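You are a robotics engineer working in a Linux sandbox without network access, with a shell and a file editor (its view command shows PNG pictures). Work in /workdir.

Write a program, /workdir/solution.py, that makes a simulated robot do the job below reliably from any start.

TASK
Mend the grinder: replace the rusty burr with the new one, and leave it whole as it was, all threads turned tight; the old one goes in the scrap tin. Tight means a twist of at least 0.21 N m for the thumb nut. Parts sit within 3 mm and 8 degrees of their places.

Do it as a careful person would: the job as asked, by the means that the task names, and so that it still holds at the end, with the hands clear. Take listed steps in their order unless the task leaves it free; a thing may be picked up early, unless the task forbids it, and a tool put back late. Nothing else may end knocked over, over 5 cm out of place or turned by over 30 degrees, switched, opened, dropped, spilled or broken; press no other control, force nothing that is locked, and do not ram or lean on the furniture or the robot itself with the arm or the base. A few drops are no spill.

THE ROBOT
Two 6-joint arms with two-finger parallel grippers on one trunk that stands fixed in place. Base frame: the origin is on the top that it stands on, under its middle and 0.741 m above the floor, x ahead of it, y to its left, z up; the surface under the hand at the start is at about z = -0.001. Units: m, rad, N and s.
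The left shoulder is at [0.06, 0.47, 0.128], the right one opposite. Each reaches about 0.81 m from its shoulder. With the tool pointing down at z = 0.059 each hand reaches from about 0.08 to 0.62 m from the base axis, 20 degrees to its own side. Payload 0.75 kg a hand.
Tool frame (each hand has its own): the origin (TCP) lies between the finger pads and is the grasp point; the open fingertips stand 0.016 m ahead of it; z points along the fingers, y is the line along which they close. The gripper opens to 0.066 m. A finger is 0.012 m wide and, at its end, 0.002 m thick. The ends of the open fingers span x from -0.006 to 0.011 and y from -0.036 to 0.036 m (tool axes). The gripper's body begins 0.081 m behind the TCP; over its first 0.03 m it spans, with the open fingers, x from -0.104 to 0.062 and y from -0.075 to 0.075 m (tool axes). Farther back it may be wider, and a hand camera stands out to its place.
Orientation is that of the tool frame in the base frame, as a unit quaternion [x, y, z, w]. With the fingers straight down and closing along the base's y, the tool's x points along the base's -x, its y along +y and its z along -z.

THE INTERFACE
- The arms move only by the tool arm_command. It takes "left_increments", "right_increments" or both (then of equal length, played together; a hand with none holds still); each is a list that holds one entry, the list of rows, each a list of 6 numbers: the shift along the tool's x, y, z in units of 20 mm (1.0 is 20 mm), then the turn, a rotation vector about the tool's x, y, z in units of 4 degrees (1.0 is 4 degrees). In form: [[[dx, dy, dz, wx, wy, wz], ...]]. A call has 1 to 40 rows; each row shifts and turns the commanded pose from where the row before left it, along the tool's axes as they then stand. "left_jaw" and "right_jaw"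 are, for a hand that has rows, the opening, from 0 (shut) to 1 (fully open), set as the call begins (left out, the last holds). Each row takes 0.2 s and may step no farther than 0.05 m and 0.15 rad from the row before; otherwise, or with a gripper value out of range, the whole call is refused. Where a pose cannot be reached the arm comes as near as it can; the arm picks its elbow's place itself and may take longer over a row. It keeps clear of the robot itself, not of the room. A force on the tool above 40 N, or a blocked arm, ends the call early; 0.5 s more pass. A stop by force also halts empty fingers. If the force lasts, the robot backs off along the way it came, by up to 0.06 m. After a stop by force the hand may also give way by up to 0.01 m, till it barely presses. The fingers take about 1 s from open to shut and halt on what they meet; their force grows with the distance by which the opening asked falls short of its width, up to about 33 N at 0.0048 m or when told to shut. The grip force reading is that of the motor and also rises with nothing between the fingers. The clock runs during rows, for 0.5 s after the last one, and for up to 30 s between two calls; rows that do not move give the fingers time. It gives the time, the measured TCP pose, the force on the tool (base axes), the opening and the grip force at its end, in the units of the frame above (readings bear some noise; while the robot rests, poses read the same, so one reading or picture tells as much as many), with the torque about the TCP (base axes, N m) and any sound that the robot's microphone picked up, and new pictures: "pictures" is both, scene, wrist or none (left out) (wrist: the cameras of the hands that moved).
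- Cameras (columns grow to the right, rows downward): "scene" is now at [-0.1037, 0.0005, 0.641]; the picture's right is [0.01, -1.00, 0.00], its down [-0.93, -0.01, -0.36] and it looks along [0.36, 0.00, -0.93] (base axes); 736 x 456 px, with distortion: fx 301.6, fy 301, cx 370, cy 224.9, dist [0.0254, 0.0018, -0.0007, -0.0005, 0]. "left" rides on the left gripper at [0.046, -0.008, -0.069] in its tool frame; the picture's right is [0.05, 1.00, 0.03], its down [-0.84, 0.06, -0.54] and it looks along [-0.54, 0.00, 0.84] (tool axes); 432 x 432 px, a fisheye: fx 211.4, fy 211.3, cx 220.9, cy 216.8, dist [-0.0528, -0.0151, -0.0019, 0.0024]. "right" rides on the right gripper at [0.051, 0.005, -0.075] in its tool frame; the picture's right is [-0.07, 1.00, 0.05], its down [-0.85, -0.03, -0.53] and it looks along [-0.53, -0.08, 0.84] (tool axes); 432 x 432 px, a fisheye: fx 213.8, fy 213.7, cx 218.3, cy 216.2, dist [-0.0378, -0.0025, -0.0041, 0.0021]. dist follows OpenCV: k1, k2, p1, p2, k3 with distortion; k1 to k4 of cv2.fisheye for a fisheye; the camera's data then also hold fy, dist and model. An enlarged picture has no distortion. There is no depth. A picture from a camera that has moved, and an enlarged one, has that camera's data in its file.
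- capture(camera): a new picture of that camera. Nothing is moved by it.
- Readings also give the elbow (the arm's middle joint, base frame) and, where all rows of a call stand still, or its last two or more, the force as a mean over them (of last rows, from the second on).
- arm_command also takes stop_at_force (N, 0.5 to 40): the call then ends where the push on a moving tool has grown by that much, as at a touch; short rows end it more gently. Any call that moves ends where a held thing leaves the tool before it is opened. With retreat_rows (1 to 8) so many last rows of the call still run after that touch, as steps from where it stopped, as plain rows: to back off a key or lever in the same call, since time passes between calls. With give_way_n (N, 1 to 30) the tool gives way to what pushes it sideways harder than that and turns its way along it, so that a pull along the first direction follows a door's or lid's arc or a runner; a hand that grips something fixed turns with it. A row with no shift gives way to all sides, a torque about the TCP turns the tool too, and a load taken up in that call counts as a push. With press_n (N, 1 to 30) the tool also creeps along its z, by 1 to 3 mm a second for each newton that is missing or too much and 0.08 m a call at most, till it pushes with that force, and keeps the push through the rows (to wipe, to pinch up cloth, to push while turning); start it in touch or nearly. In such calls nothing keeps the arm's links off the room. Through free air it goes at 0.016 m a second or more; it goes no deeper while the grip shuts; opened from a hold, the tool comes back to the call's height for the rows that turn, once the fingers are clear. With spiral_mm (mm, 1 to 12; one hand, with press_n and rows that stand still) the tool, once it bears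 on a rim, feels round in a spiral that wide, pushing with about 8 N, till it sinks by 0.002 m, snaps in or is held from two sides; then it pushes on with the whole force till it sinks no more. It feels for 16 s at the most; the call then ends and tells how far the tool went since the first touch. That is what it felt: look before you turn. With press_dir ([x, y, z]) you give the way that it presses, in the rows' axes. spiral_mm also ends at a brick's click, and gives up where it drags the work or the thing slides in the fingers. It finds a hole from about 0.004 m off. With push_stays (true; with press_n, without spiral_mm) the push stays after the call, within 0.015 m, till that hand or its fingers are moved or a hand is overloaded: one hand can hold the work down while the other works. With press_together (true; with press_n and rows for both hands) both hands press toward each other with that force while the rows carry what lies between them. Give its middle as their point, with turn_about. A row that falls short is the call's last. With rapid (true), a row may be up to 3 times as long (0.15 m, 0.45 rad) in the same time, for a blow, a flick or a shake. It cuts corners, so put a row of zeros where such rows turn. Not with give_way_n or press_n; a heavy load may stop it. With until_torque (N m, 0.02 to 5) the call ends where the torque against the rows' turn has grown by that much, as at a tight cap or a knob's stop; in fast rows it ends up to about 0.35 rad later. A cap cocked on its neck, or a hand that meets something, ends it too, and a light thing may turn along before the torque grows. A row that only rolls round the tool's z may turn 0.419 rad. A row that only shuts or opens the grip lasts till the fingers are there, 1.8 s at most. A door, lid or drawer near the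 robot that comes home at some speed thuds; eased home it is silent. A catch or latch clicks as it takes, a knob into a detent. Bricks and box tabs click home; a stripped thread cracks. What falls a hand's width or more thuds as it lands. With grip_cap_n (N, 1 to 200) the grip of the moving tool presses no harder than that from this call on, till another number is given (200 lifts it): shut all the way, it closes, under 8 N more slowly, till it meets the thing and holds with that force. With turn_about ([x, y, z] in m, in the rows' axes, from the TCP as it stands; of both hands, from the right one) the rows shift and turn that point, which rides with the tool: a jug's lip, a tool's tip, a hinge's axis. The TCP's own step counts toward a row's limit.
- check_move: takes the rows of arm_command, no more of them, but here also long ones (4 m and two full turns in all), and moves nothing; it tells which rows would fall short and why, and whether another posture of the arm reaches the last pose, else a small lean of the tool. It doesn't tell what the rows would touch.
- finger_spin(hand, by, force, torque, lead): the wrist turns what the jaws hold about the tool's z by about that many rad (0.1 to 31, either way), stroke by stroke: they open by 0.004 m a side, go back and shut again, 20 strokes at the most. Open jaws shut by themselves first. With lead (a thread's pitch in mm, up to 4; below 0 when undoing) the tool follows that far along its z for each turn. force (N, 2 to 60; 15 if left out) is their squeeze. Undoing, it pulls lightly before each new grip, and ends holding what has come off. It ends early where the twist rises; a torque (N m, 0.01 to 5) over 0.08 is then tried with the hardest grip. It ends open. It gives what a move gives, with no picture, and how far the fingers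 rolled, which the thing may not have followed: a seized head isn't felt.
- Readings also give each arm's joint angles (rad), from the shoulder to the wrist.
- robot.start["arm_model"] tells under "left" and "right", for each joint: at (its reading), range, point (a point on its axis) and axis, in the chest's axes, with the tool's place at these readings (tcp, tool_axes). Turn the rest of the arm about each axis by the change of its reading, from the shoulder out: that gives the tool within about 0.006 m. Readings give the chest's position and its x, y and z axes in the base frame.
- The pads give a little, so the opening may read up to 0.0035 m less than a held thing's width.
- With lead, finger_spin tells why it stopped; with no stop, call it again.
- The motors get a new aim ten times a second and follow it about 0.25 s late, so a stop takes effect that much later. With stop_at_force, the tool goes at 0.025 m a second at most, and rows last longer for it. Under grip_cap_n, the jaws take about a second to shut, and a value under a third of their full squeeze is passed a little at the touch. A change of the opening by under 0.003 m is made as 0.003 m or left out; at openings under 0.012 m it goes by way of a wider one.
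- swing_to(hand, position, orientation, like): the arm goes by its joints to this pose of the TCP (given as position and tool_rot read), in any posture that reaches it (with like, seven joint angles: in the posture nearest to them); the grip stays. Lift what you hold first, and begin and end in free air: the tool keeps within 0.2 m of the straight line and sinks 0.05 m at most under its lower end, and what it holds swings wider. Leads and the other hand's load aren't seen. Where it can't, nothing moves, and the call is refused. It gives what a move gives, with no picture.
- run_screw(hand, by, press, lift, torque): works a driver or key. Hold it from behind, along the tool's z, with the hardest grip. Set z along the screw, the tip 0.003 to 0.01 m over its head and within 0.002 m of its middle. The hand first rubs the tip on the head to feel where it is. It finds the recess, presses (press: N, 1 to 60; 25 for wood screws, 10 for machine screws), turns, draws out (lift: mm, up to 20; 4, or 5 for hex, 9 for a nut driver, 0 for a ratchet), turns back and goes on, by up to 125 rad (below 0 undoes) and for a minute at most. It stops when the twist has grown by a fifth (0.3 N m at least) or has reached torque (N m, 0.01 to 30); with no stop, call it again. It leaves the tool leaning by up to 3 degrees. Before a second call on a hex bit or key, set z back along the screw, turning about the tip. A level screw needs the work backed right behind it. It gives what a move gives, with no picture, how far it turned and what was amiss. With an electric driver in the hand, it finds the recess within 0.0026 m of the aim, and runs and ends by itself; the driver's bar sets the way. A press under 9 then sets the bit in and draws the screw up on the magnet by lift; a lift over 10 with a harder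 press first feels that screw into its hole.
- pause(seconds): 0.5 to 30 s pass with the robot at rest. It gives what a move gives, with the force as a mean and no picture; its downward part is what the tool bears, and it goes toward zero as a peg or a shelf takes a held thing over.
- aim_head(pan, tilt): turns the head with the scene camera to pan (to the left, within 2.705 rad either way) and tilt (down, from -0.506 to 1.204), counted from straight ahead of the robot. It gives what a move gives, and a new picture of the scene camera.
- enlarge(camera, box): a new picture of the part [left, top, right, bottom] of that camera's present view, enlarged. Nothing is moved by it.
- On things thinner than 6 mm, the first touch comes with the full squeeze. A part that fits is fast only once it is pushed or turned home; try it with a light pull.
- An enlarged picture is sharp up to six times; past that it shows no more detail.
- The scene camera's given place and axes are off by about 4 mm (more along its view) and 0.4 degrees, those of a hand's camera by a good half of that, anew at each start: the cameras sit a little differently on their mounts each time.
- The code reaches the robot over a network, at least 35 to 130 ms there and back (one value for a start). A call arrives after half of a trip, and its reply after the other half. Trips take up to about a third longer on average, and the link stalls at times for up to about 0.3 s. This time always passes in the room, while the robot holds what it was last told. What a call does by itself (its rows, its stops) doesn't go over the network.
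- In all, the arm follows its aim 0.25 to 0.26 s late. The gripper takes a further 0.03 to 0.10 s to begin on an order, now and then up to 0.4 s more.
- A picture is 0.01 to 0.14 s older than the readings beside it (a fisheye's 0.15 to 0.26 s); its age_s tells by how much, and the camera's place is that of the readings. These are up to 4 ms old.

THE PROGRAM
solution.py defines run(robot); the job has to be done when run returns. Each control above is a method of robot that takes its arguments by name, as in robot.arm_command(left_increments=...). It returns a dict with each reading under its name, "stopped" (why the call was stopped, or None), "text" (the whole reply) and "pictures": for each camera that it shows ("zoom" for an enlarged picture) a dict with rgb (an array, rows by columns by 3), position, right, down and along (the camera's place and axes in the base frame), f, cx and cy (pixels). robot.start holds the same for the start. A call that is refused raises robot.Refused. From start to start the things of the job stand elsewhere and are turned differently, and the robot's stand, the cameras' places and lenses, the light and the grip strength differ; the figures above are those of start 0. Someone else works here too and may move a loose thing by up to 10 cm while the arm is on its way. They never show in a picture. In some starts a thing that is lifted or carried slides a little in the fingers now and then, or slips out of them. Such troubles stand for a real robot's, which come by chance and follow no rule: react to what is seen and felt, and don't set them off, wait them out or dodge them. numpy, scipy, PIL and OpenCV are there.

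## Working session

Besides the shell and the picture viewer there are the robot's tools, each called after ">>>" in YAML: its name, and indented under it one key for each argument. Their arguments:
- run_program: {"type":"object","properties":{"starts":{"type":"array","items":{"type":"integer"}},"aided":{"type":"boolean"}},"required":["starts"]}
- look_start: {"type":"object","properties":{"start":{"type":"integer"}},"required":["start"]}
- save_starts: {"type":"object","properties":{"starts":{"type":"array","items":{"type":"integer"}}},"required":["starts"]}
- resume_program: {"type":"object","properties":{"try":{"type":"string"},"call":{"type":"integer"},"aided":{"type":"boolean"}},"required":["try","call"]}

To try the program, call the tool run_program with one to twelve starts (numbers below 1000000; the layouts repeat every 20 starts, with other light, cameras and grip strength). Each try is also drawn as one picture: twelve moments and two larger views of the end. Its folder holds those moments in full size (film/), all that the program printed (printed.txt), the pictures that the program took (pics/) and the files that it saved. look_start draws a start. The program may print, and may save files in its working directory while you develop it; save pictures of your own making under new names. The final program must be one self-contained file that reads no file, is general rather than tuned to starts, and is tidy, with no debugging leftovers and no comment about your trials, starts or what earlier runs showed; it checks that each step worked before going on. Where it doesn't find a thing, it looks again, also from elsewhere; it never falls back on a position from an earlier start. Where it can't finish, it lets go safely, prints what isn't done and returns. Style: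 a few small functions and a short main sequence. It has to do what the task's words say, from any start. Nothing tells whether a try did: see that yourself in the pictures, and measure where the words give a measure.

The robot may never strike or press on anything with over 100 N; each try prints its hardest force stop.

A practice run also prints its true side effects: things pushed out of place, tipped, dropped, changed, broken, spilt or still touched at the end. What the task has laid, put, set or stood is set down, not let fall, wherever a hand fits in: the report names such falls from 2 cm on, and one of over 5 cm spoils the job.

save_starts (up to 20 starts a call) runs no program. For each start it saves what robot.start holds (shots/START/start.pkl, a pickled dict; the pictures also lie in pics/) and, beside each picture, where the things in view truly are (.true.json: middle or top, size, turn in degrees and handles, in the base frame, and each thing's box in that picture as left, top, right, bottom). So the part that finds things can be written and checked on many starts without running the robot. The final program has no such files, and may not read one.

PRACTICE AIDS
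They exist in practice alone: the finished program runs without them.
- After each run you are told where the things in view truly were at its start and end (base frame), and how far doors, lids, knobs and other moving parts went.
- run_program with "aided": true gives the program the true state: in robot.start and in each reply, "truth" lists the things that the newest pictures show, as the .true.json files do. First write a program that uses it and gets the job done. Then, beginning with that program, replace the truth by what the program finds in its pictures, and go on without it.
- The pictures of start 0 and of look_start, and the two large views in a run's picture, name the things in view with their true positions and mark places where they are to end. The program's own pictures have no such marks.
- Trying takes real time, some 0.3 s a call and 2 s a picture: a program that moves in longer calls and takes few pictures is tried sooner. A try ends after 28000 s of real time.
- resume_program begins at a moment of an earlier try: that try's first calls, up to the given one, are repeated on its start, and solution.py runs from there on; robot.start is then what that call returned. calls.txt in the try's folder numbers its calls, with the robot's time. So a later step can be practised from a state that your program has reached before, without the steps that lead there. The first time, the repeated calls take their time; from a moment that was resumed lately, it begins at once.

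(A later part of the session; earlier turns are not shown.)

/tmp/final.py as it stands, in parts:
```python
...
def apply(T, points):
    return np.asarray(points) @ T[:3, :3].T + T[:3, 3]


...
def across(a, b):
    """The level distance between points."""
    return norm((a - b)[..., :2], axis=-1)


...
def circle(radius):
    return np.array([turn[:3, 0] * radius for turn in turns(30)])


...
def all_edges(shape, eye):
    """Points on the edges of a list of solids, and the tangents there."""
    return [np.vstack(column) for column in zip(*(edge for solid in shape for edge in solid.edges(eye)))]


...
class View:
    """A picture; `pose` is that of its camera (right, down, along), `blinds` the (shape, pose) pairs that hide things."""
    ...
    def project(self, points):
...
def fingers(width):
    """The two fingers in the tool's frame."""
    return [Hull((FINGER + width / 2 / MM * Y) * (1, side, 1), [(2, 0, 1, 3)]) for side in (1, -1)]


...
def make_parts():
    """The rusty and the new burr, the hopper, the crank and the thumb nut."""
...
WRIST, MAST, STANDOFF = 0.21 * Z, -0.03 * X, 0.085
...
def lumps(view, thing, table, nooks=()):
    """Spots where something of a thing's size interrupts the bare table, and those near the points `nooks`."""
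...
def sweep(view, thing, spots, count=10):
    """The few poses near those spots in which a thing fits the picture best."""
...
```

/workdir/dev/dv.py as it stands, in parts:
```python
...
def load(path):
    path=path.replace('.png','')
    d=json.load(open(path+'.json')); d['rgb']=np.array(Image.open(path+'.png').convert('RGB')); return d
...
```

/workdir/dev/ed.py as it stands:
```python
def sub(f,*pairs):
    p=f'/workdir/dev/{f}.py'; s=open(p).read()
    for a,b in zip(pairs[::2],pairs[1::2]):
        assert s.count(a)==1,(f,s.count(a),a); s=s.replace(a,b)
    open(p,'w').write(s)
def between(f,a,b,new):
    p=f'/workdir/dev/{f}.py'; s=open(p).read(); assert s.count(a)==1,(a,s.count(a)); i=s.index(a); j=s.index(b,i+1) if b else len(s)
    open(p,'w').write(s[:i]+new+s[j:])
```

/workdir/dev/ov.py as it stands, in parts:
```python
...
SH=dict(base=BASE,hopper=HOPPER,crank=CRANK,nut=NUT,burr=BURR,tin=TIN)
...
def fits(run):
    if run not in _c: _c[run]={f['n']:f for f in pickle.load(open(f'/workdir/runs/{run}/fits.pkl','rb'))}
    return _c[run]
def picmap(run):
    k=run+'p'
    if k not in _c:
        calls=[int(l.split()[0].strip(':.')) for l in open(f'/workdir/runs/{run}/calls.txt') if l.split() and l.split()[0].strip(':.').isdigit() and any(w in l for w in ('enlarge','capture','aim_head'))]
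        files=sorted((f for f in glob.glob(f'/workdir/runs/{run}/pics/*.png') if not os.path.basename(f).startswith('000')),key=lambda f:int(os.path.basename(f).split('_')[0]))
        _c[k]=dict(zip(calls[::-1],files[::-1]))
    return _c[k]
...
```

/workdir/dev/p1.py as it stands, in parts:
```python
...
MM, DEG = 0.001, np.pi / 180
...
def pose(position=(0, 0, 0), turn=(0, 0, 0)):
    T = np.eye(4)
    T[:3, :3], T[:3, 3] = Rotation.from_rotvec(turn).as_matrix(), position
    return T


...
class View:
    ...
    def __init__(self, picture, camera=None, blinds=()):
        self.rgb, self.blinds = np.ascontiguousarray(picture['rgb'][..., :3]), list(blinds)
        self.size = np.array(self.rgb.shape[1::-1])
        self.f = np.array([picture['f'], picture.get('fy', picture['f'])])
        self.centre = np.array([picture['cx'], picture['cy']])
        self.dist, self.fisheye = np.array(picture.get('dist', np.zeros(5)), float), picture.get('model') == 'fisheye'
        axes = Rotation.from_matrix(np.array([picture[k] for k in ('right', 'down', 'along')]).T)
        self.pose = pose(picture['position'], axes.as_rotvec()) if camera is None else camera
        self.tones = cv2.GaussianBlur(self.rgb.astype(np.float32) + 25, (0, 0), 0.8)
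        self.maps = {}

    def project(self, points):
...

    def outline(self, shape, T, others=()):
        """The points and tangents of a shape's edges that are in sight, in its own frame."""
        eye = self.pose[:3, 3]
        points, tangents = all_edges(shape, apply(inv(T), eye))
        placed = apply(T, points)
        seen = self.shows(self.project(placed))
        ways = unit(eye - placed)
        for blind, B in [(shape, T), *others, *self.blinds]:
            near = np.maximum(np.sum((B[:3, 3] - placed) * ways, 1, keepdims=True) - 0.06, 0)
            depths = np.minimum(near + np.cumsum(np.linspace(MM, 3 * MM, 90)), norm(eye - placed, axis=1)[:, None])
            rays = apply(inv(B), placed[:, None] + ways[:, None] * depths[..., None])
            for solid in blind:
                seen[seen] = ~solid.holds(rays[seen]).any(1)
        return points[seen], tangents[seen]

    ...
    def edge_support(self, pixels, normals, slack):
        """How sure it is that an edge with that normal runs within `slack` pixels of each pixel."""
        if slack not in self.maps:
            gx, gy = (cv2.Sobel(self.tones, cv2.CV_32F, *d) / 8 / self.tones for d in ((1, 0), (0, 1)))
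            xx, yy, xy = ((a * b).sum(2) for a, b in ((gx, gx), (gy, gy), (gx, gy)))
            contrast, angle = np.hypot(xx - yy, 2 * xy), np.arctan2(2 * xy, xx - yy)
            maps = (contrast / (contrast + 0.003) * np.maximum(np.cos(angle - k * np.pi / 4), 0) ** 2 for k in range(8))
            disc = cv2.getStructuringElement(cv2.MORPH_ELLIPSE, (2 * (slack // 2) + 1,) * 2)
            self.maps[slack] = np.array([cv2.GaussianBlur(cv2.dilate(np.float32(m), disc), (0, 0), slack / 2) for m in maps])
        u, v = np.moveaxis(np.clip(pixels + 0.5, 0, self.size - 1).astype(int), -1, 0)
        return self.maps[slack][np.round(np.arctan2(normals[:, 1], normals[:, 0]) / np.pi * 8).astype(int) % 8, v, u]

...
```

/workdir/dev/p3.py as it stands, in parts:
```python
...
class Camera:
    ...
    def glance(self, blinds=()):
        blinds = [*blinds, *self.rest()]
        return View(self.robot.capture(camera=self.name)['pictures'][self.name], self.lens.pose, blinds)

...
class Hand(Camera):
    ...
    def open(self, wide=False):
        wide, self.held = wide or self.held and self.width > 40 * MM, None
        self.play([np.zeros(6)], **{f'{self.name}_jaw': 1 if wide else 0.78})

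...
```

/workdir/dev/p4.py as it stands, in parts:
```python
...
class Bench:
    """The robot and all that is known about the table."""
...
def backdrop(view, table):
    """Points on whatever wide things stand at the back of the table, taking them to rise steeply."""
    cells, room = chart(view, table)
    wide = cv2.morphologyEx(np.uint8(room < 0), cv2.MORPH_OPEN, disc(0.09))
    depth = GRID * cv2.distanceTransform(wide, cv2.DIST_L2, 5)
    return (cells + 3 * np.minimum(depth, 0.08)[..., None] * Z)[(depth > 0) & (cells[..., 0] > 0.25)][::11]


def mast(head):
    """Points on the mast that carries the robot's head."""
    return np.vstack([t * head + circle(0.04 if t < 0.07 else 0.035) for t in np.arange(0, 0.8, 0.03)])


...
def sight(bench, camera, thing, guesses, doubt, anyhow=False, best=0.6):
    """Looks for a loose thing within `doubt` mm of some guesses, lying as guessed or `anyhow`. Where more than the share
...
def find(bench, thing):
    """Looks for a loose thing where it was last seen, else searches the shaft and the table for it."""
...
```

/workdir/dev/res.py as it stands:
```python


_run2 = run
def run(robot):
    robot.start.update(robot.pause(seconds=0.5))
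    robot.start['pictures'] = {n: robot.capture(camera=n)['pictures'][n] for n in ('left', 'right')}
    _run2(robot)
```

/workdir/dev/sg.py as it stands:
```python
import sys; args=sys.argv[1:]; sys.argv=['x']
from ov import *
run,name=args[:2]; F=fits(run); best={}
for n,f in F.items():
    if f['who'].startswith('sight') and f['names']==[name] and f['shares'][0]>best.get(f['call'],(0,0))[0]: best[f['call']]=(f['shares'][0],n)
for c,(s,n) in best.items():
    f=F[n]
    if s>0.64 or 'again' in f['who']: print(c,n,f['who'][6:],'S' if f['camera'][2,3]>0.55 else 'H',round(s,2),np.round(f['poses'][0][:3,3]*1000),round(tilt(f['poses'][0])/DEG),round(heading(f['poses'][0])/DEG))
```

>>> run_program:
  starts: [107,108,109,110,111,112,113,114,115,116,117,118]

```text
start 107: the program ran to its end; ended at 905 s after 657 calls; force stops 0; side effects: none; picture: runs/037_start107/film.png
truly, at the start (base frame, m): new burr middle [0.223, -0.089, 0.013], turned -138.0 degrees; brass hopper middle [0.331, -0.108, 0.105], turned -86.0 degrees; grinder handle middle [0.333, -0.142, 0.16], turned -86.0 degrees; thumb nut middle [0.331, -0.108, 0.166], turned 179.0 degrees; rusty burr middle [0.331, -0.108, 0.088], turned -86.0 degrees; scrap tin top [0.234, 0.152, -0.005], turned -93.0 degrees; leaflet middle [0.544, -0.388, 0.123], turned -98.0 degrees
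truly, at the end (base frame, m): new burr middle [0.331, -0.107, 0.088], turned 95.0 degrees; brass hopper middle [0.331, -0.107, 0.105], turned -85.0 degrees; grinder handle middle [0.332, -0.141, 0.162], turned -88.0 degrees; thumb nut middle [0.331, -0.108, 0.164], turned 121.0 degrees; rusty burr middle [0.244, 0.151, 0.017], turned -59.0 degrees; scrap tin top [0.234, 0.152, -0.005], turned -93.0 degrees; leaflet middle [0.544, -0.388, 0.123], turned -98.0 degrees
The grinder is mended.
real 972s cpu 103s

start 108: the program ran to its end; ended at 1701 s after 1261 calls; force stops 0; side effects: none; picture: runs/037_start108/film.png
truly, at the start (base frame, m): new burr middle [0.368, -0.135, 0.021], turned 65.0 degrees; brass hopper middle [0.332, -0.012, 0.113], turned -84.0 degrees; grinder handle middle [0.336, -0.046, 0.169], turned -84.0 degrees; thumb nut middle [0.332, -0.012, 0.173], turned 174.0 degrees; rusty burr middle [0.332, -0.012, 0.096], turned -84.0 degrees; scrap tin top [0.179, 0.14, 0.003], turned -60.0 degrees; scrap tin middle [0.179, 0.14, 0.013], turned -60.0 degrees; leaflet middle [0.616, -0.14, 0.132], turned -73.0 degrees
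truly, at the end (base frame, m): new burr middle [0.332, -0.012, 0.096], turned 96.0 degrees; brass hopper middle [0.333, -0.012, 0.113], turned -85.0 degrees; grinder handle middle [0.335, -0.045, 0.17], turned -85.0 degrees; thumb nut middle [0.332, -0.012, 0.173], turned -72.0 degrees; rusty burr middle [0.183, 0.13, 0.025], turned -101.0 degrees; scrap tin top [0.179, 0.14, 0.003], turned -60.0 degrees
[c502] Trouble: the hopper slipped out of the fingers.
[c815] Trouble: the thumb nut is not where it should be.
The grinder is mended.
real 1645s cpu 204s

start 109: the simulator could not run this start; take another

start 110: the program ran to its end; ended at 980 s after 669 calls; force stops 0; side effects: none; picture: runs/037_start110/film.png
truly, at the start (base frame, m): new burr middle [0.149, -0.279, 0.02], turned 21.0 degrees; brass hopper middle [0.172, -0.039, 0.112], turned -91.0 degrees; grinder handle middle [0.172, -0.074, 0.167], turned -91.0 degrees; thumb nut middle [0.172, -0.039, 0.174], turned -135.0 degrees; rusty burr middle [0.172, -0.039, 0.095], turned -91.0 degrees; scrap tin top [0.148, 0.155, 0.002], turned -90.0 degrees; leaflet middle [0.389, -0.281, 0.131], turned -95.0 degrees
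truly, at the end (base frame, m): new burr middle [0.172, -0.04, 0.095], turned -2.0 degrees; brass hopper middle [0.173, -0.039, 0.112], turned -93.0 degrees; grinder handle middle [0.171, -0.073, 0.169], turned -93.0 degrees; thumb nut middle [0.172, -0.039, 0.172], turned -156.0 degrees; rusty burr middle [0.149, 0.151, 0.024], turned -80.0 degrees; scrap tin top [0.148, 0.155, 0.002], turned -90.0 degrees; leaflet middle [0.389, -0.281, 0.131], turned -95.0 degrees
The grinder is mended.
real 1020s cpu 101s

start 111: the program ran to its end; ended at 1369 s after 1040 calls; force stops 0; side effects: none; picture: runs/037_start111/film.png
truly, at the start (base frame, m): new burr middle [0.302, -0.113, 0.012], turned -128.0 degrees; brass hopper middle [0.303, -0.006, 0.104], turned -93.0 degrees; grinder handle middle [0.302, -0.04, 0.16], turned -93.0 degrees; thumb nut middle [0.303, -0.006, 0.165], turned -14.0 degrees; rusty burr middle [0.303, -0.006, 0.087], turned -93.0 degrees; scrap tin top [0.194, 0.128, -0.006], turned -75.0 degrees; scrap tin middle [0.194, 0.128, 0.004], turned -75.0 degrees; leaflet middle [0.604, -0.211, 0.123], turned -95.0 degrees
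truly, at the end (base frame, m): new burr middle [0.303, -0.006, 0.087], turned -98.0 degrees; brass hopper middle [0.303, -0.005, 0.104], turned -93.0 degrees; grinder handle middle [0.301, -0.039, 0.161], turned -94.0 degrees; thumb nut middle [0.303, -0.006, 0.164], turned -159.0 degrees; rusty burr middle [0.196, 0.126, 0.016], turned -99.0 degrees; scrap tin top [0.194, 0.128, -0.006], turned -75.0 degrees
The grinder is mended.
real 1365s cpu 134s

start 112: the program ran to its end; ended at 976 s after 693 calls; force stops 0; side effects: none; picture: runs/037_start112/film.png
truly, at the start (base frame, m): new burr middle [0.068, -0.196, 0.012], turned 13.0 degrees; brass hopper middle [0.149, 0.002, 0.104], turned -87.0 degrees; grinder handle middle [0.15, -0.031, 0.161], turned -87.0 degrees; thumb nut middle [0.149, 0.002, 0.164], turned -87.0 degrees; rusty burr middle [0.149, 0.002, 0.087], turned -87.0 degrees; scrap tin top [0.183, 0.158, -0.006], turned -96.0 degrees; leaflet middle [0.434, -0.321, 0.123], turned -98.0 degrees; scrap tin middle [0.183, 0.158, 0.004], turned -96.0 degrees
truly, at the end (base frame, m): new burr middle [0.149, 0.002, 0.087], turned 3.0 degrees; brass hopper middle [0.15, 0.003, 0.104], turned -87.0 degrees; grinder handle middle [0.15, -0.031, 0.161], turned -89.0 degrees; thumb nut middle [0.149, 0.002, 0.164], turned 119.0 degrees; rusty burr middle [0.185, 0.155, 0.016], turned -79.0 degrees; scrap tin top [0.183, 0.158, -0.006], turned -96.0 degrees; leaflet middle [0.434, -0.321, 0.123], turned -98.0 degrees
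The grinder is mended.
real 1019s cpu 104s

start 113: the program ran to its end; ended at 997 s after 699 calls; force stops 0; side effects: none; picture: runs/037_start113/film.png
truly, at the start (base frame, m): new burr middle [0.036, -0.104, 0.021], turned 175.0 degrees; brass hopper middle [0.214, 0.006, 0.113], turned -92.0 degrees; grinder handle middle [0.213, -0.028, 0.17], turned -92.0 degrees; thumb nut middle [0.214, 0.006, 0.172], turned -92.0 degrees; rusty burr middle [0.214, 0.006, 0.096], turned -92.0 degrees; scrap tin top [0.232, 0.164, 0.003], turned -122.0 degrees; scrap tin middle [0.232, 0.164, 0.013], turned -122.0 degrees; leaflet middle [0.537, -0.196, 0.131], turned -94.0 degrees
truly, at the end (base frame, m): new burr middle [0.214, 0.006, 0.096], turned 178.0 degrees; brass hopper middle [0.214, 0.007, 0.113], turned -93.0 degrees; grinder handle middle [0.212, -0.028, 0.17], turned -94.0 degrees; thumb nut middle [0.214, 0.006, 0.172], turned 114.0 degrees; rusty burr middle [0.233, 0.158, 0.025], turned -80.0 degrees; scrap tin top [0.232, 0.164, 0.003], turned -122.0 degrees; leaflet middle [0.537, -0.196, 0.131], turned -94.0 degrees; scrap tin middle [0.232, 0.164, 0.013], turned -122.0 degrees
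The grinder is mended.
real 1033s cpu 95s

start 114: the program ran to its end; ended at 954 s after 666 calls; force stops 0; side effects: none; picture: runs/037_start114/film.png
truly, at the start (base frame, m): new burr middle [0.143, -0.249, 0.016], turned -13.0 degrees; brass hopper middle [0.162, -0.098, 0.108], turned -85.0 degrees; grinder handle middle [0.164, -0.131, 0.165], turned -85.0 degrees; thumb nut middle [0.162, -0.098, 0.167], turned -85.0 degrees; rusty burr middle [0.162, -0.098, 0.091], turned -85.0 degrees; scrap tin top [0.023, 0.179, -0.002], turned -35.0 degrees; leaflet middle [0.439, -0.213, 0.126], turned -102.0 degrees
truly, at the end (base frame, m): new burr middle [0.162, -0.097, 0.091], turned 95.0 degrees; brass hopper middle [0.162, -0.097, 0.108], turned -86.0 degrees; grinder handle middle [0.163, -0.131, 0.165], turned -88.0 degrees; thumb nut middle [0.162, -0.098, 0.167], turned 166.0 degrees; rusty burr middle [0.02, 0.167, 0.02], turned -99.0 degrees; scrap tin top [0.023, 0.179, -0.002], turned -35.0 degrees; leaflet middle [0.439, -0.213, 0.126], turned -102.0 degrees
The grinder is mended.
real 1025s cpu 102s

start 115: the program ran to its end; ended at 1335 s after 869 calls; force stops 0; side effects: none; picture: runs/037_start115/film.png
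truly, at the start (base frame, m): new burr middle [0.103, -0.165, 0.018], turned 84.0 degrees; brass hopper middle [0.169, -0.015, 0.11], turned -95.0 degrees; grinder handle middle [0.167, -0.049, 0.165], turned -95.0 degrees; thumb nut middle [0.169, -0.015, 0.171], turned -28.0 degrees; rusty burr middle [0.169, -0.015, 0.093], turned -95.0 degrees; scrap tin top [0.302, 0.177, 0.0], turned -49.0 degrees; leaflet middle [0.388, -0.177, 0.128], turned -101.0 degrees; scrap tin middle [0.302, 0.177, 0.01], turned -49.0 degrees
truly, at the end (base frame, m): new burr middle [0.169, -0.015, 0.093], turned 84.0 degrees; brass hopper middle [0.17, -0.015, 0.11], turned -96.0 degrees; grinder handle middle [0.166, -0.048, 0.167], turned -97.0 degrees; thumb nut middle [0.169, -0.015, 0.169], turned -69.0 degrees; rusty burr middle [0.309, 0.17, 0.022], turned -60.0 degrees; scrap tin top [0.302, 0.177, 0.0], turned -49.0 degrees; leaflet middle [0.388, -0.177, 0.128], turned -101.0 degrees; scrap tin middle [0.302, 0.177, 0.01], turned -49.0 degrees
[c196] Trouble: the hopper slipped out of the fingers.
[c553] Trouble: the hopper is not where it should be.
The grinder is mended.
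real 1520s cpu 286s

start 116: the program ran to its end; ended at 1645 s after 1278 calls; force stops 0; side effects: none; picture: runs/037_start116/film.png
truly, at the start (base frame, m): new burr middle [0.335, -0.17, 0.018], turned -132.0 degrees; brass hopper middle [0.379, -0.031, 0.11], turned -92.0 degrees; grinder handle middle [0.378, -0.066, 0.165], turned -92.0 degrees; thumb nut middle [0.379, -0.031, 0.172], turned -160.0 degrees; rusty burr middle [0.379, -0.031, 0.093], turned -92.0 degrees; scrap tin top [0.291, 0.19, 0.0], turned -92.0 degrees; scrap tin middle [0.291, 0.19, 0.01], turned -92.0 degrees
truly, at the end (base frame, m): new burr middle [0.379, -0.031, 0.093], turned -91.0 degrees; brass hopper middle [0.379, -0.031, 0.11], turned -92.0 degrees; grinder handle middle [0.377, -0.064, 0.167], turned -94.0 degrees; thumb nut middle [0.379, -0.031, 0.17], turned -64.0 degrees; rusty burr middle [0.292, 0.186, 0.022], turned -82.0 degrees; scrap tin top [0.291, 0.19, 0.0], turned -92.0 degrees; scrap tin middle [0.291, 0.19, 0.01], turned -92.0 degrees
[c436] Trouble: the hopper slipped out of the fingers.
The grinder is mended.
real 1663s cpu 235s

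start 117: the program ran to its end; ended at 1445 s after 1098 calls; force stops 0; side effects: none; picture: runs/037_start117/film.png
truly, at the start (base frame, m): new burr middle [0.08, -0.076, 0.022], turned -77.0 degrees; brass hopper middle [0.147, 0.036, 0.114], turned -83.0 degrees; grinder handle middle [0.15, 0.003, 0.171], turned -83.0 degrees; thumb nut middle [0.147, 0.036, 0.173], turned -83.0 degrees; rusty burr middle [0.147, 0.036, 0.097], turned -83.0 degrees; scrap tin top [0.111, 0.21, 0.004], turned -82.0 degrees; leaflet middle [0.375, -0.223, 0.132], turned -83.0 degrees; scrap tin middle [0.111, 0.21, 0.014], turned -82.0 degrees
truly, at the end (base frame, m): new burr middle [0.146, 0.036, 0.097], turned -85.0 degrees; brass hopper middle [0.146, 0.037, 0.114], turned -85.0 degrees; grinder handle middle [0.15, 0.003, 0.171], turned -85.0 degrees; thumb nut middle [0.147, 0.036, 0.173], turned -13.0 degrees; rusty burr middle [0.114, 0.211, 0.026], turned -78.0 degrees; scrap tin top [0.111, 0.21, 0.004], turned -82.0 degrees; leaflet middle [0.375, -0.223, 0.132], turned -83.0 degrees; scrap tin middle [0.111, 0.21, 0.014], turned -82.0 degrees
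The grinder is mended.
real 1346s cpu 120s

start 118: the program ran to its end; ended at 1894 s after 1316 calls; force stops 0; side effects: none; picture: runs/037_start118/film.png
truly, at the start (base frame, m): new burr middle [0.412, -0.168, 0.021], turned 45.0 degrees; brass hopper middle [0.348, -0.03, 0.113], turned -86.0 degrees; grinder handle middle [0.35, -0.064, 0.17], turned -86.0 degrees; thumb nut middle [0.348, -0.03, 0.172], turned -86.0 degrees; rusty burr middle [0.348, -0.03, 0.096], turned -86.0 degrees; scrap tin top [0.228, 0.162, 0.003], turned -125.0 degrees; scrap tin middle [0.228, 0.162, 0.013], turned -125.0 degrees; leaflet middle [0.578, -0.178, 0.131], turned -95.0 degrees
truly, at the end (base frame, m): new burr middle [0.349, -0.03, 0.096], turned 94.0 degrees; brass hopper middle [0.349, -0.03, 0.113], turned -87.0 degrees; grinder handle middle [0.35, -0.063, 0.17], turned -88.0 degrees; thumb nut middle [0.348, -0.03, 0.172], turned -59.0 degrees; rusty burr middle [0.235, 0.15, 0.025], turned -81.0 degrees; scrap tin top [0.228, 0.162, 0.003], turned -125.0 degrees
[c501] Trouble: the new burr is not where it should be.
[c639] Trouble: the new burr is not where it should be.
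The grinder is mended.
real 1950s cpu 401s
```

```bash
cd /workdir/dev && python3 sg.py 037_start118 burr | awk '$1>440 && ($5>0.66 || $3 ~ /again/)' | head -40; echo; python3 sg.py 037_start115 hopper | awk '$1>520'; echo;  python3 sg.py 037_start108 nut | awk '$1>790'
```

```text
478 66 look_again<set_down H 0.82 [240. 151.   3.] 0 -80
486 72 find<mount S 0.69 [241. 150.   1.] 0 10
492 180 find<mount S 0.86 [ 417. -169.    1.] 0 44
497 184 look_again<pick_up H 0.84 [ 418. -167.    1.] 1 135
501 185 look_again<pick_up H 0.07 [ 423. -167.    7.] 0 136
506 187 find<mount S 0.72 [241. 150.   1.] 0 9
511 280 find<mount S 0.68 [242. 150.   1.] 0 9
524 400 find<mount H 0.68 [-30. -39.  19.] 101 164
536 506 find<mount H 0.69 [ 498. -156.   20.] 104 -70
538 521 find<mount H 0.68 [ 1.  6. 22.] 104 -46
551 559 find<mount H 0.82 [239. 147.   4.] 1 9
555 607 find<mount H 0.68 [316.  21.  24.] 108 -91
567 703 find<mount H 0.72 [499. 189.  24.] 107 -20
596 892 find<mount H 0.81 [236. 151.   2.] 1 11
598 909 find<mount H 0.87 [236. 151.   2.] 1 9
610 949 find<mount H 0.88 [239. 153.   5.] 1 9
639 1122 look_again<pick_up H 0.54 [  0. -40.  13.] 2 -2
645 1135 find<mount S 0.69 [241. 150.   1.] 0 9
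649 1210 find<mount S 0.67 [242. 150.   1.] 0 9
650 1237 find<mount S 0.67 [ 420. -320.   20.] 103 -163
667 1387 find<mount H 0.69 [ 57. 372.  20.] 102 -32
673 1429 find<mount H 0.82 [ 441. -264.    3.] 1 45
680 1431 look_again<pick_up H 0.98 [ 442. -265.   -0.] 1 45
687 1434 look_again<pick_up H 0.84 [ 439. -264.   -1.] 1 45
734 1436 look_again<set_down H 0.72 [ 430. -471.    0.] 2 40
737 1437 find<stand_ready S 0.75 [ 426. -470.    1.] 0 40
742 1442 look_again<pick_up H 0.72 [ 430. -473.    1.] 1 39
745 1456 look_again<pick_up H 0.76 [ 429. -473.    0.] 1 40
1316 1532 find<scrap S 0.85 [240. 150.   4.] 0 -81

543 302 find<mount S 0.94 [ 337. -707.    1.] 0 175
548 303 look_again<pick_up H 0.98 [ 317. -721.    3.] 6 177
553 309 look_again<pick_up H 0.28 [ 326. -725.    4.] 7 176
558 310 find<mount S 0.94 [ 392. -686.    1.] 0 174
563 316 look_again<pick_up H 0.98 [ 375. -700.    4.] 6 175
567 322 look_again<pick_up H 0.94 [ 381. -697.    3.] 6 176

807 201 find<mount S 0.83 [ 280. -189.   -5.] 2 60
812 203 look_again<pick_up H 0.79 [ 279. -187.   -6.] 1 61
820 230 find<mount S 0.84 [ 328. -237.   -4.] 2 14
825 232 look_again<pick_up H 0.8 [ 327. -235.   -5.] 1 14
828 255 look_again<pick_up H 0.78 [ 327. -236.   -4.] 1 14
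```

```bash
cd /workdir/dev && python3 - <<'EOF'
import os,sys; os.environ['OMP_NUM_THREADS']='1'; sys.argv=['x']
from ov import *
run='037_start118'; F=fits(run); m=picmap(run)
print([np.round(f['guesses'][0][:3,3]*1000) for f in F.values() if f['call']==639][0])
base=[f for f in F.values() if 'face_grinder' in f['who']][0]['guesses'][0]; table=base[2,3]
k=[k for k in sorted(m) if 'scene' in m[k] and k>501][0]; v=View(load(m[k])); new=make_parts()[1]
sp=lumps(v,new,table,[MAST,base[:3,3],np.array([.228,.162,0])]); P=sweep(v,new,sp,40); print(k,len(sp),[np.round(T[:2,3]*100).astype(int).tolist() for T in P])
im=cv2.resize(v.rgb,None,fx=1.5,fy=1.5)
for p in v.project(sp): cv2.circle(im,tuple(int(x) for x in p*1.5),2,(0,255,255),-1)
Image.fromarray(im[60:620,200:1000]).save('v1.png')
EOF
```

```text
[  3. -43.  21.]
505 44 [[24, 15], [14, -8], [26, -19], [40, -5], [39, -5], [24, 14], [33, -3], [33, -4], [25, -18], [41, -29], [40, -1], [16, -15], [27, 18], [26, -20], [50, -23], [28, 19], [42, -33], [27, -18], [31, -7], [23, 20], [-1, 3], [-2, -3], [35, -6], [3, 3], [36, -6], [23, 22], [36, 0], [41, -30], [42, -4], [15, -7], [52, -2], [24, 15], [44, -9], [38, -30], [36, 1], [17, 15], [3, -4], [13, -10], [55, -7], [46, -2]]
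```

View /workdir/dev/v1.png

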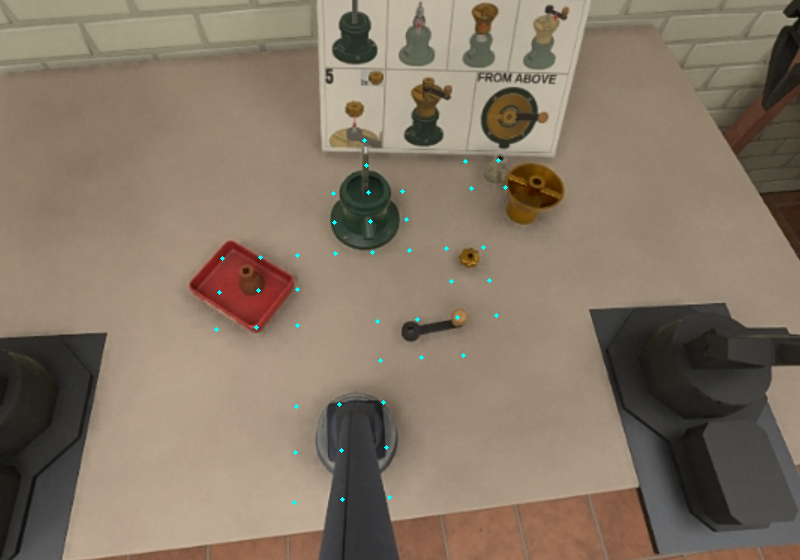

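```bash
cd /workdir/dev && cat > e.py <<'EOF'
from ed import sub
sub('p1',
'''        self.maps = {}
''','''        self.maps, self.mask = {}, np.ones(self.rgb.shape[:2], np.uint8)
''',
'''    def outline(self, shape, T, others=()):
''','''    def blank(self, shape, T):
        """Takes a shape's part of the picture out of the searches to come."""
        for solid in shape:
            hull = cv2.convexHull(np.int32(self.project(apply(T, all_edges([solid], X)[0])) + 0.5))
            cv2.polylines(cv2.fillConvexPoly(self.mask, hull, 0), [hull], True, 0, 3)

    def outline(self, shape, T, others=()):
''',
'''contrast, angle = np.hypot(xx - yy, 2 * xy), np.arctan2''','''contrast, angle = np.hypot(xx - yy, 2 * xy) * self.mask, np.arctan2''')
EOF
python3 e.py; cat > t30.py <<'EOF'
import os,sys; os.environ['OMP_NUM_THREADS']='1'; args=sys.argv[1:]; sys.argv=['x']
from ov import *
P=dict(zip(('burr','burr','hopper','crank','nut'),make_parts()))
for run in sorted(os.listdir('/workdir/runs')):
    if not run.startswith(tuple(args)) or not os.path.exists(f'/workdir/runs/{run}/fits.pkl') or run.endswith('start10'): continue
    F=fits(run); m=picmap(run); L=list(F.values()); out=[]
    base=[f for f in L if 'face_grinder' in f['who']][0]['guesses'][0]
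    for k in sorted(m):
        if 'zoom' in m[k]: continue
        nxt=[f for f in L if k<f['call']<=k+2 and 'sight<find' in f['who'] and f['names'][0] in P]
        if not nxt: continue
        f=nxt[0]; name=f['names'][0]; part=P[name]
        good=[g for g in L if g['call']>k and 'pick_up' in g['who'] and g['names']==[name] and g['shares'][0]>0.72]
        if not good: continue
        true=apply([g for g in L if g['call']==good[0]['call']][0]['guesses'][0],part.middle); r=[]
        for mask in (0,1):
            v=View(load(m[k]),f['camera'],[(fingers(s-0.0002),T) for s,T in f['blinds'] if not isinstance(s,str)])
            for s,T in f['blinds']:
                if mask and isinstance(s,str): v.blank(SH[s],T)
            sp=lumps(v,part,base[2,3],[MAST,base[:3,3]]); C=sweep(v,part,sp,30)
            r.append(next((i for i,T in enumerate(C) if across(apply(T,part.middle),true)<0.028),'-'))
        out.append(f"{name}{'S' if 'scene' in m[k] else 'H'} {r[0]}>{r[1]}")
    if out: print(run[:3]+'_'+run[9:],', '.join(out),flush=True)
EOF
(timeout 560 python3 t30.py 037 034 033 & timeout 560 python3 t30.py 032 031 029 ; wait)
```

```text
029_63 burrS 2>0
029_64 burrS 1>0
033_16 burrS 0>0, burrS 0>0, burrS 0>0
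033_38 burrS 0>0
029_65 burrS 6>7, burrH 0>0
033_45 burrS 3>6, burrH 1>0
029_66 burrS 7>0, burrH 2>0
033_57 burrS 0>0, nutS 0>0
029_67 burrS 3>0
033_6 burrS 1>0
029_68 burrS 1>0
029_69 burrS 0>0
033_72 burrS 0>0, nutS 0>0
033_76 burrS 0>0
029_70 burrS 0>0, burrH 2>0, hopperS 0>0
033_94 burrS 0>0, hopperS 0>0
029_71 burrS 0>0, burrS 0>0
033_96 burrS 0>0, burrH 0>0
033_97 burrS 0>0
029_72 nutS 0>0, burrS 0>0
029_73 burrS 0>0
033_98 burrS 1>0, burrS 2>0
029_74 burrS 0>0, crankS 0>0
031_75 burrS 2>0
031_76 burrS 0>0
034_100 hopperS ->-, burrS 1>0, burrS 1>0, nutS 0>0
```

```bash
cd /workdir/dev && (timeout 500 python3 t30.py 037_start118 & timeout 500 python3 t30.py 034_start18 032_start18; wait)
```

```text
032_18 burrS 1>0, burrH 8>5
037_118 burrS 5>0, burrS ->9, burrH ->17, burrH ->-, burrH ->-, burrH ->-, burrS ->9, burrH 6>8
034_18 burrS 1>0, burrH 6>3, burrH ->-, burrH 0>0, crankS 0>0
```

```bash
cd /workdir/dev && cp old36/p1.py p1.py && cat > e.py <<'EOF'
from ed import sub
sub('p4',
'''        guesses = sweep(view, thing, lumps(view, thing, bench.table, nooks))
        share = sight(bench, camera, thing, guesses + perches, 4, True, share) or share
        if share > 0.74:
''','''        spots = lumps(view, thing, bench.table, nooks)
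        share = sight(bench, camera, thing, sweep(view, thing, spots) + perches, 4, True, share) or share
        if share < SURE and camera is bench.scene:  # what is faint shows only in enlarged pictures
            share = sight(bench, camera, thing, [pose(spot) @ thing.stances[0] for spot in spots], 4, True, share) or share
        if share > SURE:
''',
'''GRID = 4 * MM
''','''GRID, SURE = 4 * MM, 0.74
''',
'''    """Rules out what has the wrong colour, and drawings on what stands at the back."""''',
'''    """Rules out what has the wrong colour, the foot of the mast, and drawings on what stands at the back."""''',
'''    upright = bench.fixtures[bench.fixtures[:, 2] > bench.table + 0.1]
    return colours.get(thing, True) and across(upright, apply(T, thing.middle)).min(initial=1) > 0.02
''','''    middle, upright = apply(T, thing.middle), bench.fixtures[bench.fixtures[:, 2] > bench.table + 0.1]
    return colours.get(thing, True) and norm(middle[:2]) > 0.05 and across(upright, middle).min(initial=1) > 0.02
''')
EOF
python3 e.py; python3 - <<'EOF'
import os,sys; sys.argv=['x']
from ov import *
F=fits('037_start118'); f=[f for f in F.values() if f['call']==506][0]
print([np.round(apply(g['guesses'][0],make_parts()[1].middle)*1000) for g in F.values() if g['call']==639][0])
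st={s:T.tolist() for s,T in f['blinds']}
open('h1.py','w').write(f'''

def run(robot):
    import time
    bench = Bench(robot); st = {st}
    for k, t in dict(base=bench.base, burr=bench.old, hopper=bench.hopper, crank=bench.crank, nut=bench.nut).items(): t.pose = np.array(st[k])
    bench.fixtures = np.vstack([backdrop(bench.scene.glance(), bench.table), mast(bench.scene.lens.pose[:3, 3])])
    find(bench, bench.tin); t = time.time(); c = _CALL[0]; find(bench, bench.new); print(bench.new.centre, _CALL[0] - c, 'calls', time.time() - t)
''')
EOF
./mk.sh p1.py p2.py p3.py p4.py h1.py log.py res.py
```

```text
[-11. -59.  16.]
```

>>> resume_program:
  try: "037_start118"
  call: 504

```text
start 118: the program ran to its end; ended at 821 s after 85 calls; force stops 0; side effects: none; picture: runs/038_start118/film.png
truly, at the start (base frame, m): new burr middle [0.412, -0.168, 0.021], turned 45.0 degrees; brass hopper middle [0.348, -0.03, 0.113], turned -86.0 degrees; grinder handle middle [0.35, -0.064, 0.17], turned -86.0 degrees; thumb nut middle [0.348, -0.03, 0.172], turned -86.0 degrees; rusty burr middle [0.348, -0.03, 0.096], turned -86.0 degrees; scrap tin top [0.228, 0.162, 0.003], turned -125.0 degrees; scrap tin middle [0.228, 0.162, 0.013], turned -125.0 degrees; leaflet middle [0.578, -0.178, 0.131], turned -95.0 degrees
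truly, at the end (base frame, m): new burr middle [0.432, -0.264, 0.021], turned 45.0 degrees; brass hopper middle [0.353, -0.297, 0.038], turned -120.0 degrees; grinder handle middle [0.15, -0.12, 0.017], turned -81.0 degrees; thumb nut middle [0.261, -0.191, 0.007], turned -62.0 degrees; rusty burr middle [0.235, 0.15, 0.025], turned -81.0 degrees; scrap tin top [0.228, 0.162, 0.003], turned -125.0 degrees; scrap tin middle [0.228, 0.162, 0.013], turned -125.0 degrees
[ 0.431 -0.259  0.021] 76 calls 247.94654941558838
real 257s cpu 120s
```

```bash
cd /workdir/dev && python3 sg.py 038_start118 burr; ./mk.sh p1.py p2.py p3.py p4.py log.py; mkdir -p old38 && cp p?.py old38/
```

```text
8 8 find S 0.7 [241. 150.   1.] 0 9
14 118 find S 0.66 [242. 150.   1.] 0 7
42 589 find S 0.7 [241. 150.   2.] 0 8
79 1092 find H 0.66 [-29. -10.  23.] 102 -167
81 1097 find H 0.88 [ 431. -258.   -1.] 1 42
```

>>> run_program:
  starts: [10,118,119,120,121,122,123,124,125,126,127,128]

```text
start 10: the program ran to its end; ended at 1099 s after 757 calls; force stops 0; side effects: none; picture: runs/039_start10/film.png
truly, at the start (base frame, m): new burr middle [0.149, -0.279, 0.02], turned 21.0 degrees; brass hopper middle [0.172, -0.039, 0.112], turned -91.0 degrees; grinder handle middle [0.172, -0.074, 0.167], turned -91.0 degrees; thumb nut middle [0.172, -0.039, 0.174], turned -135.0 degrees; rusty burr middle [0.172, -0.039, 0.095], turned -91.0 degrees; scrap tin top [0.148, 0.155, 0.002], turned -90.0 degrees; leaflet middle [0.389, -0.281, 0.131], turned -95.0 degrees
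truly, at the end (base frame, m): new burr middle [0.172, -0.04, 0.095], turned -1.0 degrees; brass hopper middle [0.173, -0.039, 0.112], turned -92.0 degrees; grinder handle middle [0.171, -0.073, 0.169], turned -93.0 degrees; thumb nut middle [0.172, -0.039, 0.172], turned -155.0 degrees; rusty burr middle [0.149, 0.15, 0.024], turned -80.0 degrees; scrap tin top [0.148, 0.155, 0.002], turned -90.0 degrees; leaflet middle [0.389, -0.281, 0.131], turned -95.0 degrees
The grinder is mended.
real 1437s cpu 232s

start 118: the program ran to its end; ended at 1406 s after 1084 calls; force stops 0; side effects: none; picture: runs/039_start118/film.png
truly, at the start (base frame, m): new burr middle [0.412, -0.168, 0.021], turned 45.0 degrees; brass hopper middle [0.348, -0.03, 0.113], turned -86.0 degrees; grinder handle middle [0.35, -0.064, 0.17], turned -86.0 degrees; thumb nut middle [0.348, -0.03, 0.172], turned -86.0 degrees; rusty burr middle [0.348, -0.03, 0.096], turned -86.0 degrees; scrap tin top [0.228, 0.162, 0.003], turned -125.0 degrees; scrap tin middle [0.228, 0.162, 0.013], turned -125.0 degrees; leaflet middle [0.578, -0.178, 0.131], turned -95.0 degrees
truly, at the end (base frame, m): new burr middle [0.348, -0.03, 0.096], turned 93.0 degrees; brass hopper middle [0.349, -0.029, 0.113], turned -87.0 degrees; grinder handle middle [0.35, -0.063, 0.17], turned -88.0 degrees; thumb nut middle [0.348, -0.03, 0.172], turned -59.0 degrees; rusty burr middle [0.236, 0.15, 0.025], turned -80.0 degrees; scrap tin top [0.228, 0.162, 0.003], turned -125.0 degrees; scrap tin middle [0.228, 0.162, 0.013], turned -125.0 degrees
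[c741] Trouble: the thumb nut is not where it should be.
The grinder is mended.
real 1402s cpu 115s

start 119: the program ran to its end; ended at 1033 s after 725 calls; force stops 0; side effects: none; picture: runs/039_start119/film.png
truly, at the start (base frame, m): new burr middle [0.252, -0.204, 0.015], turned 130.0 degrees; brass hopper middle [0.344, -0.056, 0.107], turned -95.0 degrees; grinder handle middle [0.341, -0.091, 0.162], turned -95.0 degrees; thumb nut middle [0.344, -0.056, 0.169], turned -165.0 degrees; rusty burr middle [0.344, -0.056, 0.09], turned -95.0 degrees; scrap tin top [0.233, 0.223, -0.003], turned -131.0 degrees; leaflet middle [0.516, -0.315, 0.126], turned -87.0 degrees; scrap tin middle [0.233, 0.223, 0.007], turned -131.0 degrees
truly, at the end (base frame, m): new burr middle [0.345, -0.056, 0.09], turned 175.0 degrees; brass hopper middle [0.344, -0.056, 0.107], turned -96.0 degrees; grinder handle middle [0.34, -0.089, 0.164], turned -97.0 degrees; thumb nut middle [0.344, -0.056, 0.166], turned 158.0 degrees; rusty burr middle [0.238, 0.211, 0.019], turned -81.0 degrees; scrap tin top [0.233, 0.223, -0.003], turned -131.0 degrees; leaflet middle [0.516, -0.315, 0.126], turned -87.0 degrees; scrap tin middle [0.233, 0.223, 0.007], turned -131.0 degrees
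The grinder is mended.
real 1271s cpu 184s

start 120: the program ran to its end; ended at 1015 s after 692 calls; force stops 0; side effects: none; picture: runs/039_start120/film.png
truly, at the start (base frame, m): new burr middle [0.245, -0.106, 0.021], turned -53.0 degrees; brass hopper middle [0.181, 0.019, 0.113], turned -87.0 degrees; grinder handle middle [0.183, -0.014, 0.169], turned -87.0 degrees; thumb nut middle [0.181, 0.019, 0.173], turned 83.0 degrees; rusty burr middle [0.181, 0.019, 0.096], turned -87.0 degrees; scrap tin top [0.112, 0.29, 0.003], turned -56.0 degrees; scrap tin middle [0.112, 0.29, 0.013], turned -56.0 degrees; leaflet middle [0.478, -0.184, 0.132], turned -101.0 degrees
truly, at the end (base frame, m): new burr middle [0.181, 0.02, 0.096], turned 1.0 degrees; brass hopper middle [0.181, 0.02, 0.113], turned -89.0 degrees; grinder handle middle [0.182, -0.014, 0.17], turned -89.0 degrees; thumb nut middle [0.181, 0.019, 0.173], turned 74.0 degrees; rusty burr middle [0.113, 0.288, 0.025], turned -100.0 degrees; scrap tin top [0.112, 0.29, 0.003], turned -56.0 degrees; scrap tin middle [0.112, 0.29, 0.013], turned -56.0 degrees; leaflet middle [0.478, -0.184, 0.132], turned -101.0 degrees
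The grinder is mended.
real 1107s cpu 105s

start 121: the program ran to its end; ended at 1027 s after 702 calls; force stops 0; side effects: none; picture: runs/039_start121/film.png
truly, at the start (base frame, m): new burr middle [0.084, -0.23, 0.022], turned 156.0 degrees; brass hopper middle [0.172, -0.098, 0.114], turned -90.0 degrees; grinder handle middle [0.172, -0.132, 0.17], turned -90.0 degrees; thumb nut middle [0.172, -0.098, 0.174], turned 143.0 degrees; rusty burr middle [0.172, -0.098, 0.097], turned -90.0 degrees; scrap tin top [0.118, 0.096, 0.004], turned -91.0 degrees; leaflet middle [0.401, -0.227, 0.133], turned -95.0 degrees
truly, at the end (base frame, m): new burr middle [0.172, -0.097, 0.097], turned 180.0 degrees; brass hopper middle [0.172, -0.097, 0.114], turned -92.0 degrees; grinder handle middle [0.171, -0.131, 0.171], turned -92.0 degrees; thumb nut middle [0.172, -0.098, 0.173], turned 26.0 degrees; rusty burr middle [0.106, 0.097, 0.026], turned -99.0 degrees; scrap tin top [0.118, 0.096, 0.004], turned -91.0 degrees; leaflet middle [0.401, -0.227, 0.133], turned -95.0 degrees
[c403] Trouble: the hopper is not where it should be.
The grinder is mended.
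real 1299s cpu 174s

start 122: the program ran to its end; ended at 955 s after 675 calls; force stops 0; side effects: none; picture: runs/039_start122/film.png
truly, at the start (base frame, m): new burr middle [0.142, -0.187, 0.021], turned 61.0 degrees; brass hopper middle [0.168, -0.074, 0.113], turned -89.0 degrees; grinder handle middle [0.168, -0.107, 0.17], turned -89.0 degrees; thumb nut middle [0.168, -0.074, 0.172], turned -89.0 degrees; rusty burr middle [0.168, -0.074, 0.096], turned -89.0 degrees; scrap tin top [0.103, 0.155, 0.003], turned -85.0 degrees; leaflet middle [0.468, -0.273, 0.131], turned -93.0 degrees
truly, at the end (base frame, m): new burr middle [0.168, -0.074, 0.096], turned 91.0 degrees; brass hopper middle [0.168, -0.073, 0.113], turned -89.0 degrees; grinder handle middle [0.167, -0.107, 0.17], turned -91.0 degrees; thumb nut middle [0.168, -0.074, 0.172], turned -153.0 degrees; rusty burr middle [0.099, 0.152, 0.025], turned -83.0 degrees; scrap tin top [0.103, 0.155, 0.003], turned -85.0 degrees; leaflet middle [0.468, -0.273, 0.131], turned -93.0 degrees
The grinder is mended.
real 1048s cpu 85s

start 123: the program ran to its end; ended at 937 s after 662 calls; force stops 0; side effects: none; picture: runs/039_start123/film.png
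truly, at the start (base frame, m): new burr middle [0.193, -0.205, 0.02], turned 174.0 degrees; brass hopper middle [0.229, -0.115, 0.112], turned -84.0 degrees; grinder handle middle [0.232, -0.149, 0.168], turned -84.0 degrees; thumb nut middle [0.229, -0.115, 0.173], turned -70.0 degrees; rusty burr middle [0.229, -0.115, 0.095], turned -84.0 degrees; scrap tin top [0.197, 0.171, 0.002], turned -71.0 degrees; leaflet middle [0.493, -0.244, 0.131], turned -96.0 degrees; scrap tin middle [0.197, 0.171, 0.012], turned -71.0 degrees
truly, at the end (base frame, m): new burr middle [0.228, -0.115, 0.095], turned -174.0 degrees; brass hopper middle [0.228, -0.114, 0.112], turned -83.0 degrees; grinder handle middle [0.231, -0.148, 0.169], turned -86.0 degrees; thumb nut middle [0.229, -0.115, 0.172], turned -147.0 degrees; rusty burr middle [0.197, 0.165, 0.024], turned -78.0 degrees; scrap tin top [0.197, 0.171, 0.002], turned -71.0 degrees; leaflet middle [0.493, -0.244, 0.131], turned -96.0 degrees; scrap tin middle [0.197, 0.171, 0.012], turned -71.0 degrees
The grinder is mended.
real 1031s cpu 87s

start 124: the program ran to its end; ended at 944 s after 679 calls; force stops 0; side effects: none; picture: runs/039_start124/film.png
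truly, at the start (base frame, m): new burr middle [0.135, -0.167, 0.022], turned 141.0 degrees; brass hopper middle [0.216, -0.067, 0.114], turned -84.0 degrees; grinder handle middle [0.219, -0.101, 0.171], turned -84.0 degrees; thumb nut middle [0.216, -0.067, 0.173], turned -84.0 degrees; rusty burr middle [0.216, -0.067, 0.097], turned -84.0 degrees; scrap tin top [0.303, 0.194, 0.004], turned -121.0 degrees; leaflet middle [0.442, -0.202, 0.132], turned -79.0 degrees; scrap tin middle [0.303, 0.194, 0.014], turned -121.0 degrees
truly, at the end (base frame, m): new burr middle [0.216, -0.067, 0.097], turned -176.0 degrees; brass hopper middle [0.217, -0.067, 0.114], turned -86.0 degrees; grinder handle middle [0.219, -0.101, 0.171], turned -86.0 degrees; thumb nut middle [0.216, -0.067, 0.173], turned 77.0 degrees; rusty burr middle [0.313, 0.181, 0.026], turned -61.0 degrees; scrap tin top [0.303, 0.194, 0.004], turned -121.0 degrees; leaflet middle [0.442, -0.202, 0.132], turned -79.0 degrees; scrap tin middle [0.303, 0.194, 0.014], turned -121.0 degrees
The grinder is mended.
real 1019s cpu 87s

start 125: the program ran to its end; ended at 1113 s after 757 calls; force stops 0; side effects: none; picture: runs/039_start125/film.png
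truly, at the start (base frame, m): new burr middle [0.24, -0.139, 0.018], turned -174.0 degrees; brass hopper middle [0.18, -0.082, 0.11], turned -89.0 degrees; grinder handle middle [0.18, -0.116, 0.167], turned -89.0 degrees; thumb nut middle [0.18, -0.082, 0.169], turned -89.0 degrees; rusty burr middle [0.18, -0.082, 0.093], turned -89.0 degrees; scrap tin top [0.079, 0.203, 0.0], turned -53.0 degrees; leaflet middle [0.479, -0.264, 0.128], turned -90.0 degrees
truly, at the end (base frame, m): new burr middle [0.18, -0.082, 0.093], turned -89.0 degrees; brass hopper middle [0.181, -0.081, 0.11], turned -90.0 degrees; grinder handle middle [0.18, -0.115, 0.167], turned -91.0 degrees; thumb nut middle [0.18, -0.082, 0.169], turned 161.0 degrees; rusty burr middle [0.083, 0.202, 0.022], turned -97.0 degrees; scrap tin top [0.079, 0.203, 0.0], turned -53.0 degrees; leaflet middle [0.479, -0.264, 0.128], turned -90.0 degrees
The grinder is mended.
real 1417s cpu 212s

start 126: the program ran to its end; ended at 1532 s after 1264 calls; force stops 0; side effects: none; picture: runs/039_start126/film.png
truly, at the start (base frame, m): new burr middle [0.298, -0.115, 0.02], turned -39.0 degrees; brass hopper middle [0.376, -0.045, 0.112], turned -95.0 degrees; grinder handle middle [0.373, -0.079, 0.167], turned -95.0 degrees; thumb nut middle [0.376, -0.045, 0.174], turned 126.0 degrees; rusty burr middle [0.376, -0.045, 0.095], turned -95.0 degrees; scrap tin top [0.35, 0.134, 0.002], turned -91.0 degrees; scrap tin middle [0.35, 0.134, 0.012], turned -91.0 degrees
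truly, at the end (base frame, m): new burr middle [0.376, -0.045, 0.095], turned -6.0 degrees; brass hopper middle [0.377, -0.045, 0.112], turned -96.0 degrees; grinder handle middle [0.373, -0.078, 0.169], turned -97.0 degrees; thumb nut middle [0.376, -0.045, 0.172], turned -113.0 degrees; rusty burr middle [0.354, 0.132, 0.024], turned -83.0 degrees; scrap tin top [0.35, 0.134, 0.002], turned -91.0 degrees; leaflet middle [0.635, -0.378, 0.131], turned -85.0 degrees
[c537] Trouble: the new burr is not where it should be.
The grinder is mended.
real 1586s cpu 139s

start 127: the program ran to its end; ended at 906 s after 667 calls; force stops 0; side effects: none; picture: runs/039_start127/film.png
truly, at the start (base frame, m): new burr middle [0.223, -0.089, 0.013], turned -138.0 degrees; brass hopper middle [0.331, -0.108, 0.105], turned -86.0 degrees; grinder handle middle [0.333, -0.142, 0.16], turned -86.0 degrees; thumb nut middle [0.331, -0.108, 0.166], turned 179.0 degrees; rusty burr middle [0.331, -0.108, 0.088], turned -86.0 degrees; scrap tin top [0.234, 0.152, -0.005], turned -93.0 degrees; leaflet middle [0.544, -0.388, 0.123], turned -98.0 degrees
truly, at the end (base frame, m): new burr middle [0.331, -0.107, 0.088], turned -176.0 degrees; brass hopper middle [0.332, -0.108, 0.105], turned -86.0 degrees; grinder handle middle [0.332, -0.141, 0.162], turned -87.0 degrees; thumb nut middle [0.331, -0.108, 0.164], turned 75.0 degrees; rusty burr middle [0.245, 0.15, 0.017], turned -60.0 degrees; scrap tin top [0.234, 0.152, -0.005], turned -93.0 degrees; leaflet middle [0.544, -0.388, 0.123], turned -98.0 degrees
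The grinder is mended.
real 983s cpu 81s

start 128: the program ran to its end; ended at 1582 s after 1317 calls; force stops 0; side effects: none; picture: runs/039_start128/film.png
truly, at the start (base frame, m): new burr middle [0.368, -0.135, 0.021], turned 65.0 degrees; brass hopper middle [0.332, -0.012, 0.113], turned -84.0 degrees; grinder handle middle [0.336, -0.046, 0.169], turned -84.0 degrees; thumb nut middle [0.332, -0.012, 0.173], turned 174.0 degrees; rusty burr middle [0.332, -0.012, 0.096], turned -84.0 degrees; scrap tin top [0.179, 0.14, 0.003], turned -60.0 degrees; scrap tin middle [0.179, 0.14, 0.013], turned -60.0 degrees; leaflet middle [0.616, -0.14, 0.132], turned -73.0 degrees
truly, at the end (base frame, m): new burr middle [0.332, -0.013, 0.096], turned 96.0 degrees; brass hopper middle [0.332, -0.011, 0.113], turned -85.0 degrees; grinder handle middle [0.335, -0.045, 0.17], turned -85.0 degrees; thumb nut middle [0.332, -0.012, 0.173], turned -72.0 degrees; rusty burr middle [0.182, 0.129, 0.025], turned -101.0 degrees; scrap tin top [0.179, 0.14, 0.003], turned -60.0 degrees
[c729] Trouble: the hopper does not come to rest on its seat.
The grinder is mended.
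real 1636s cpu 123s
```

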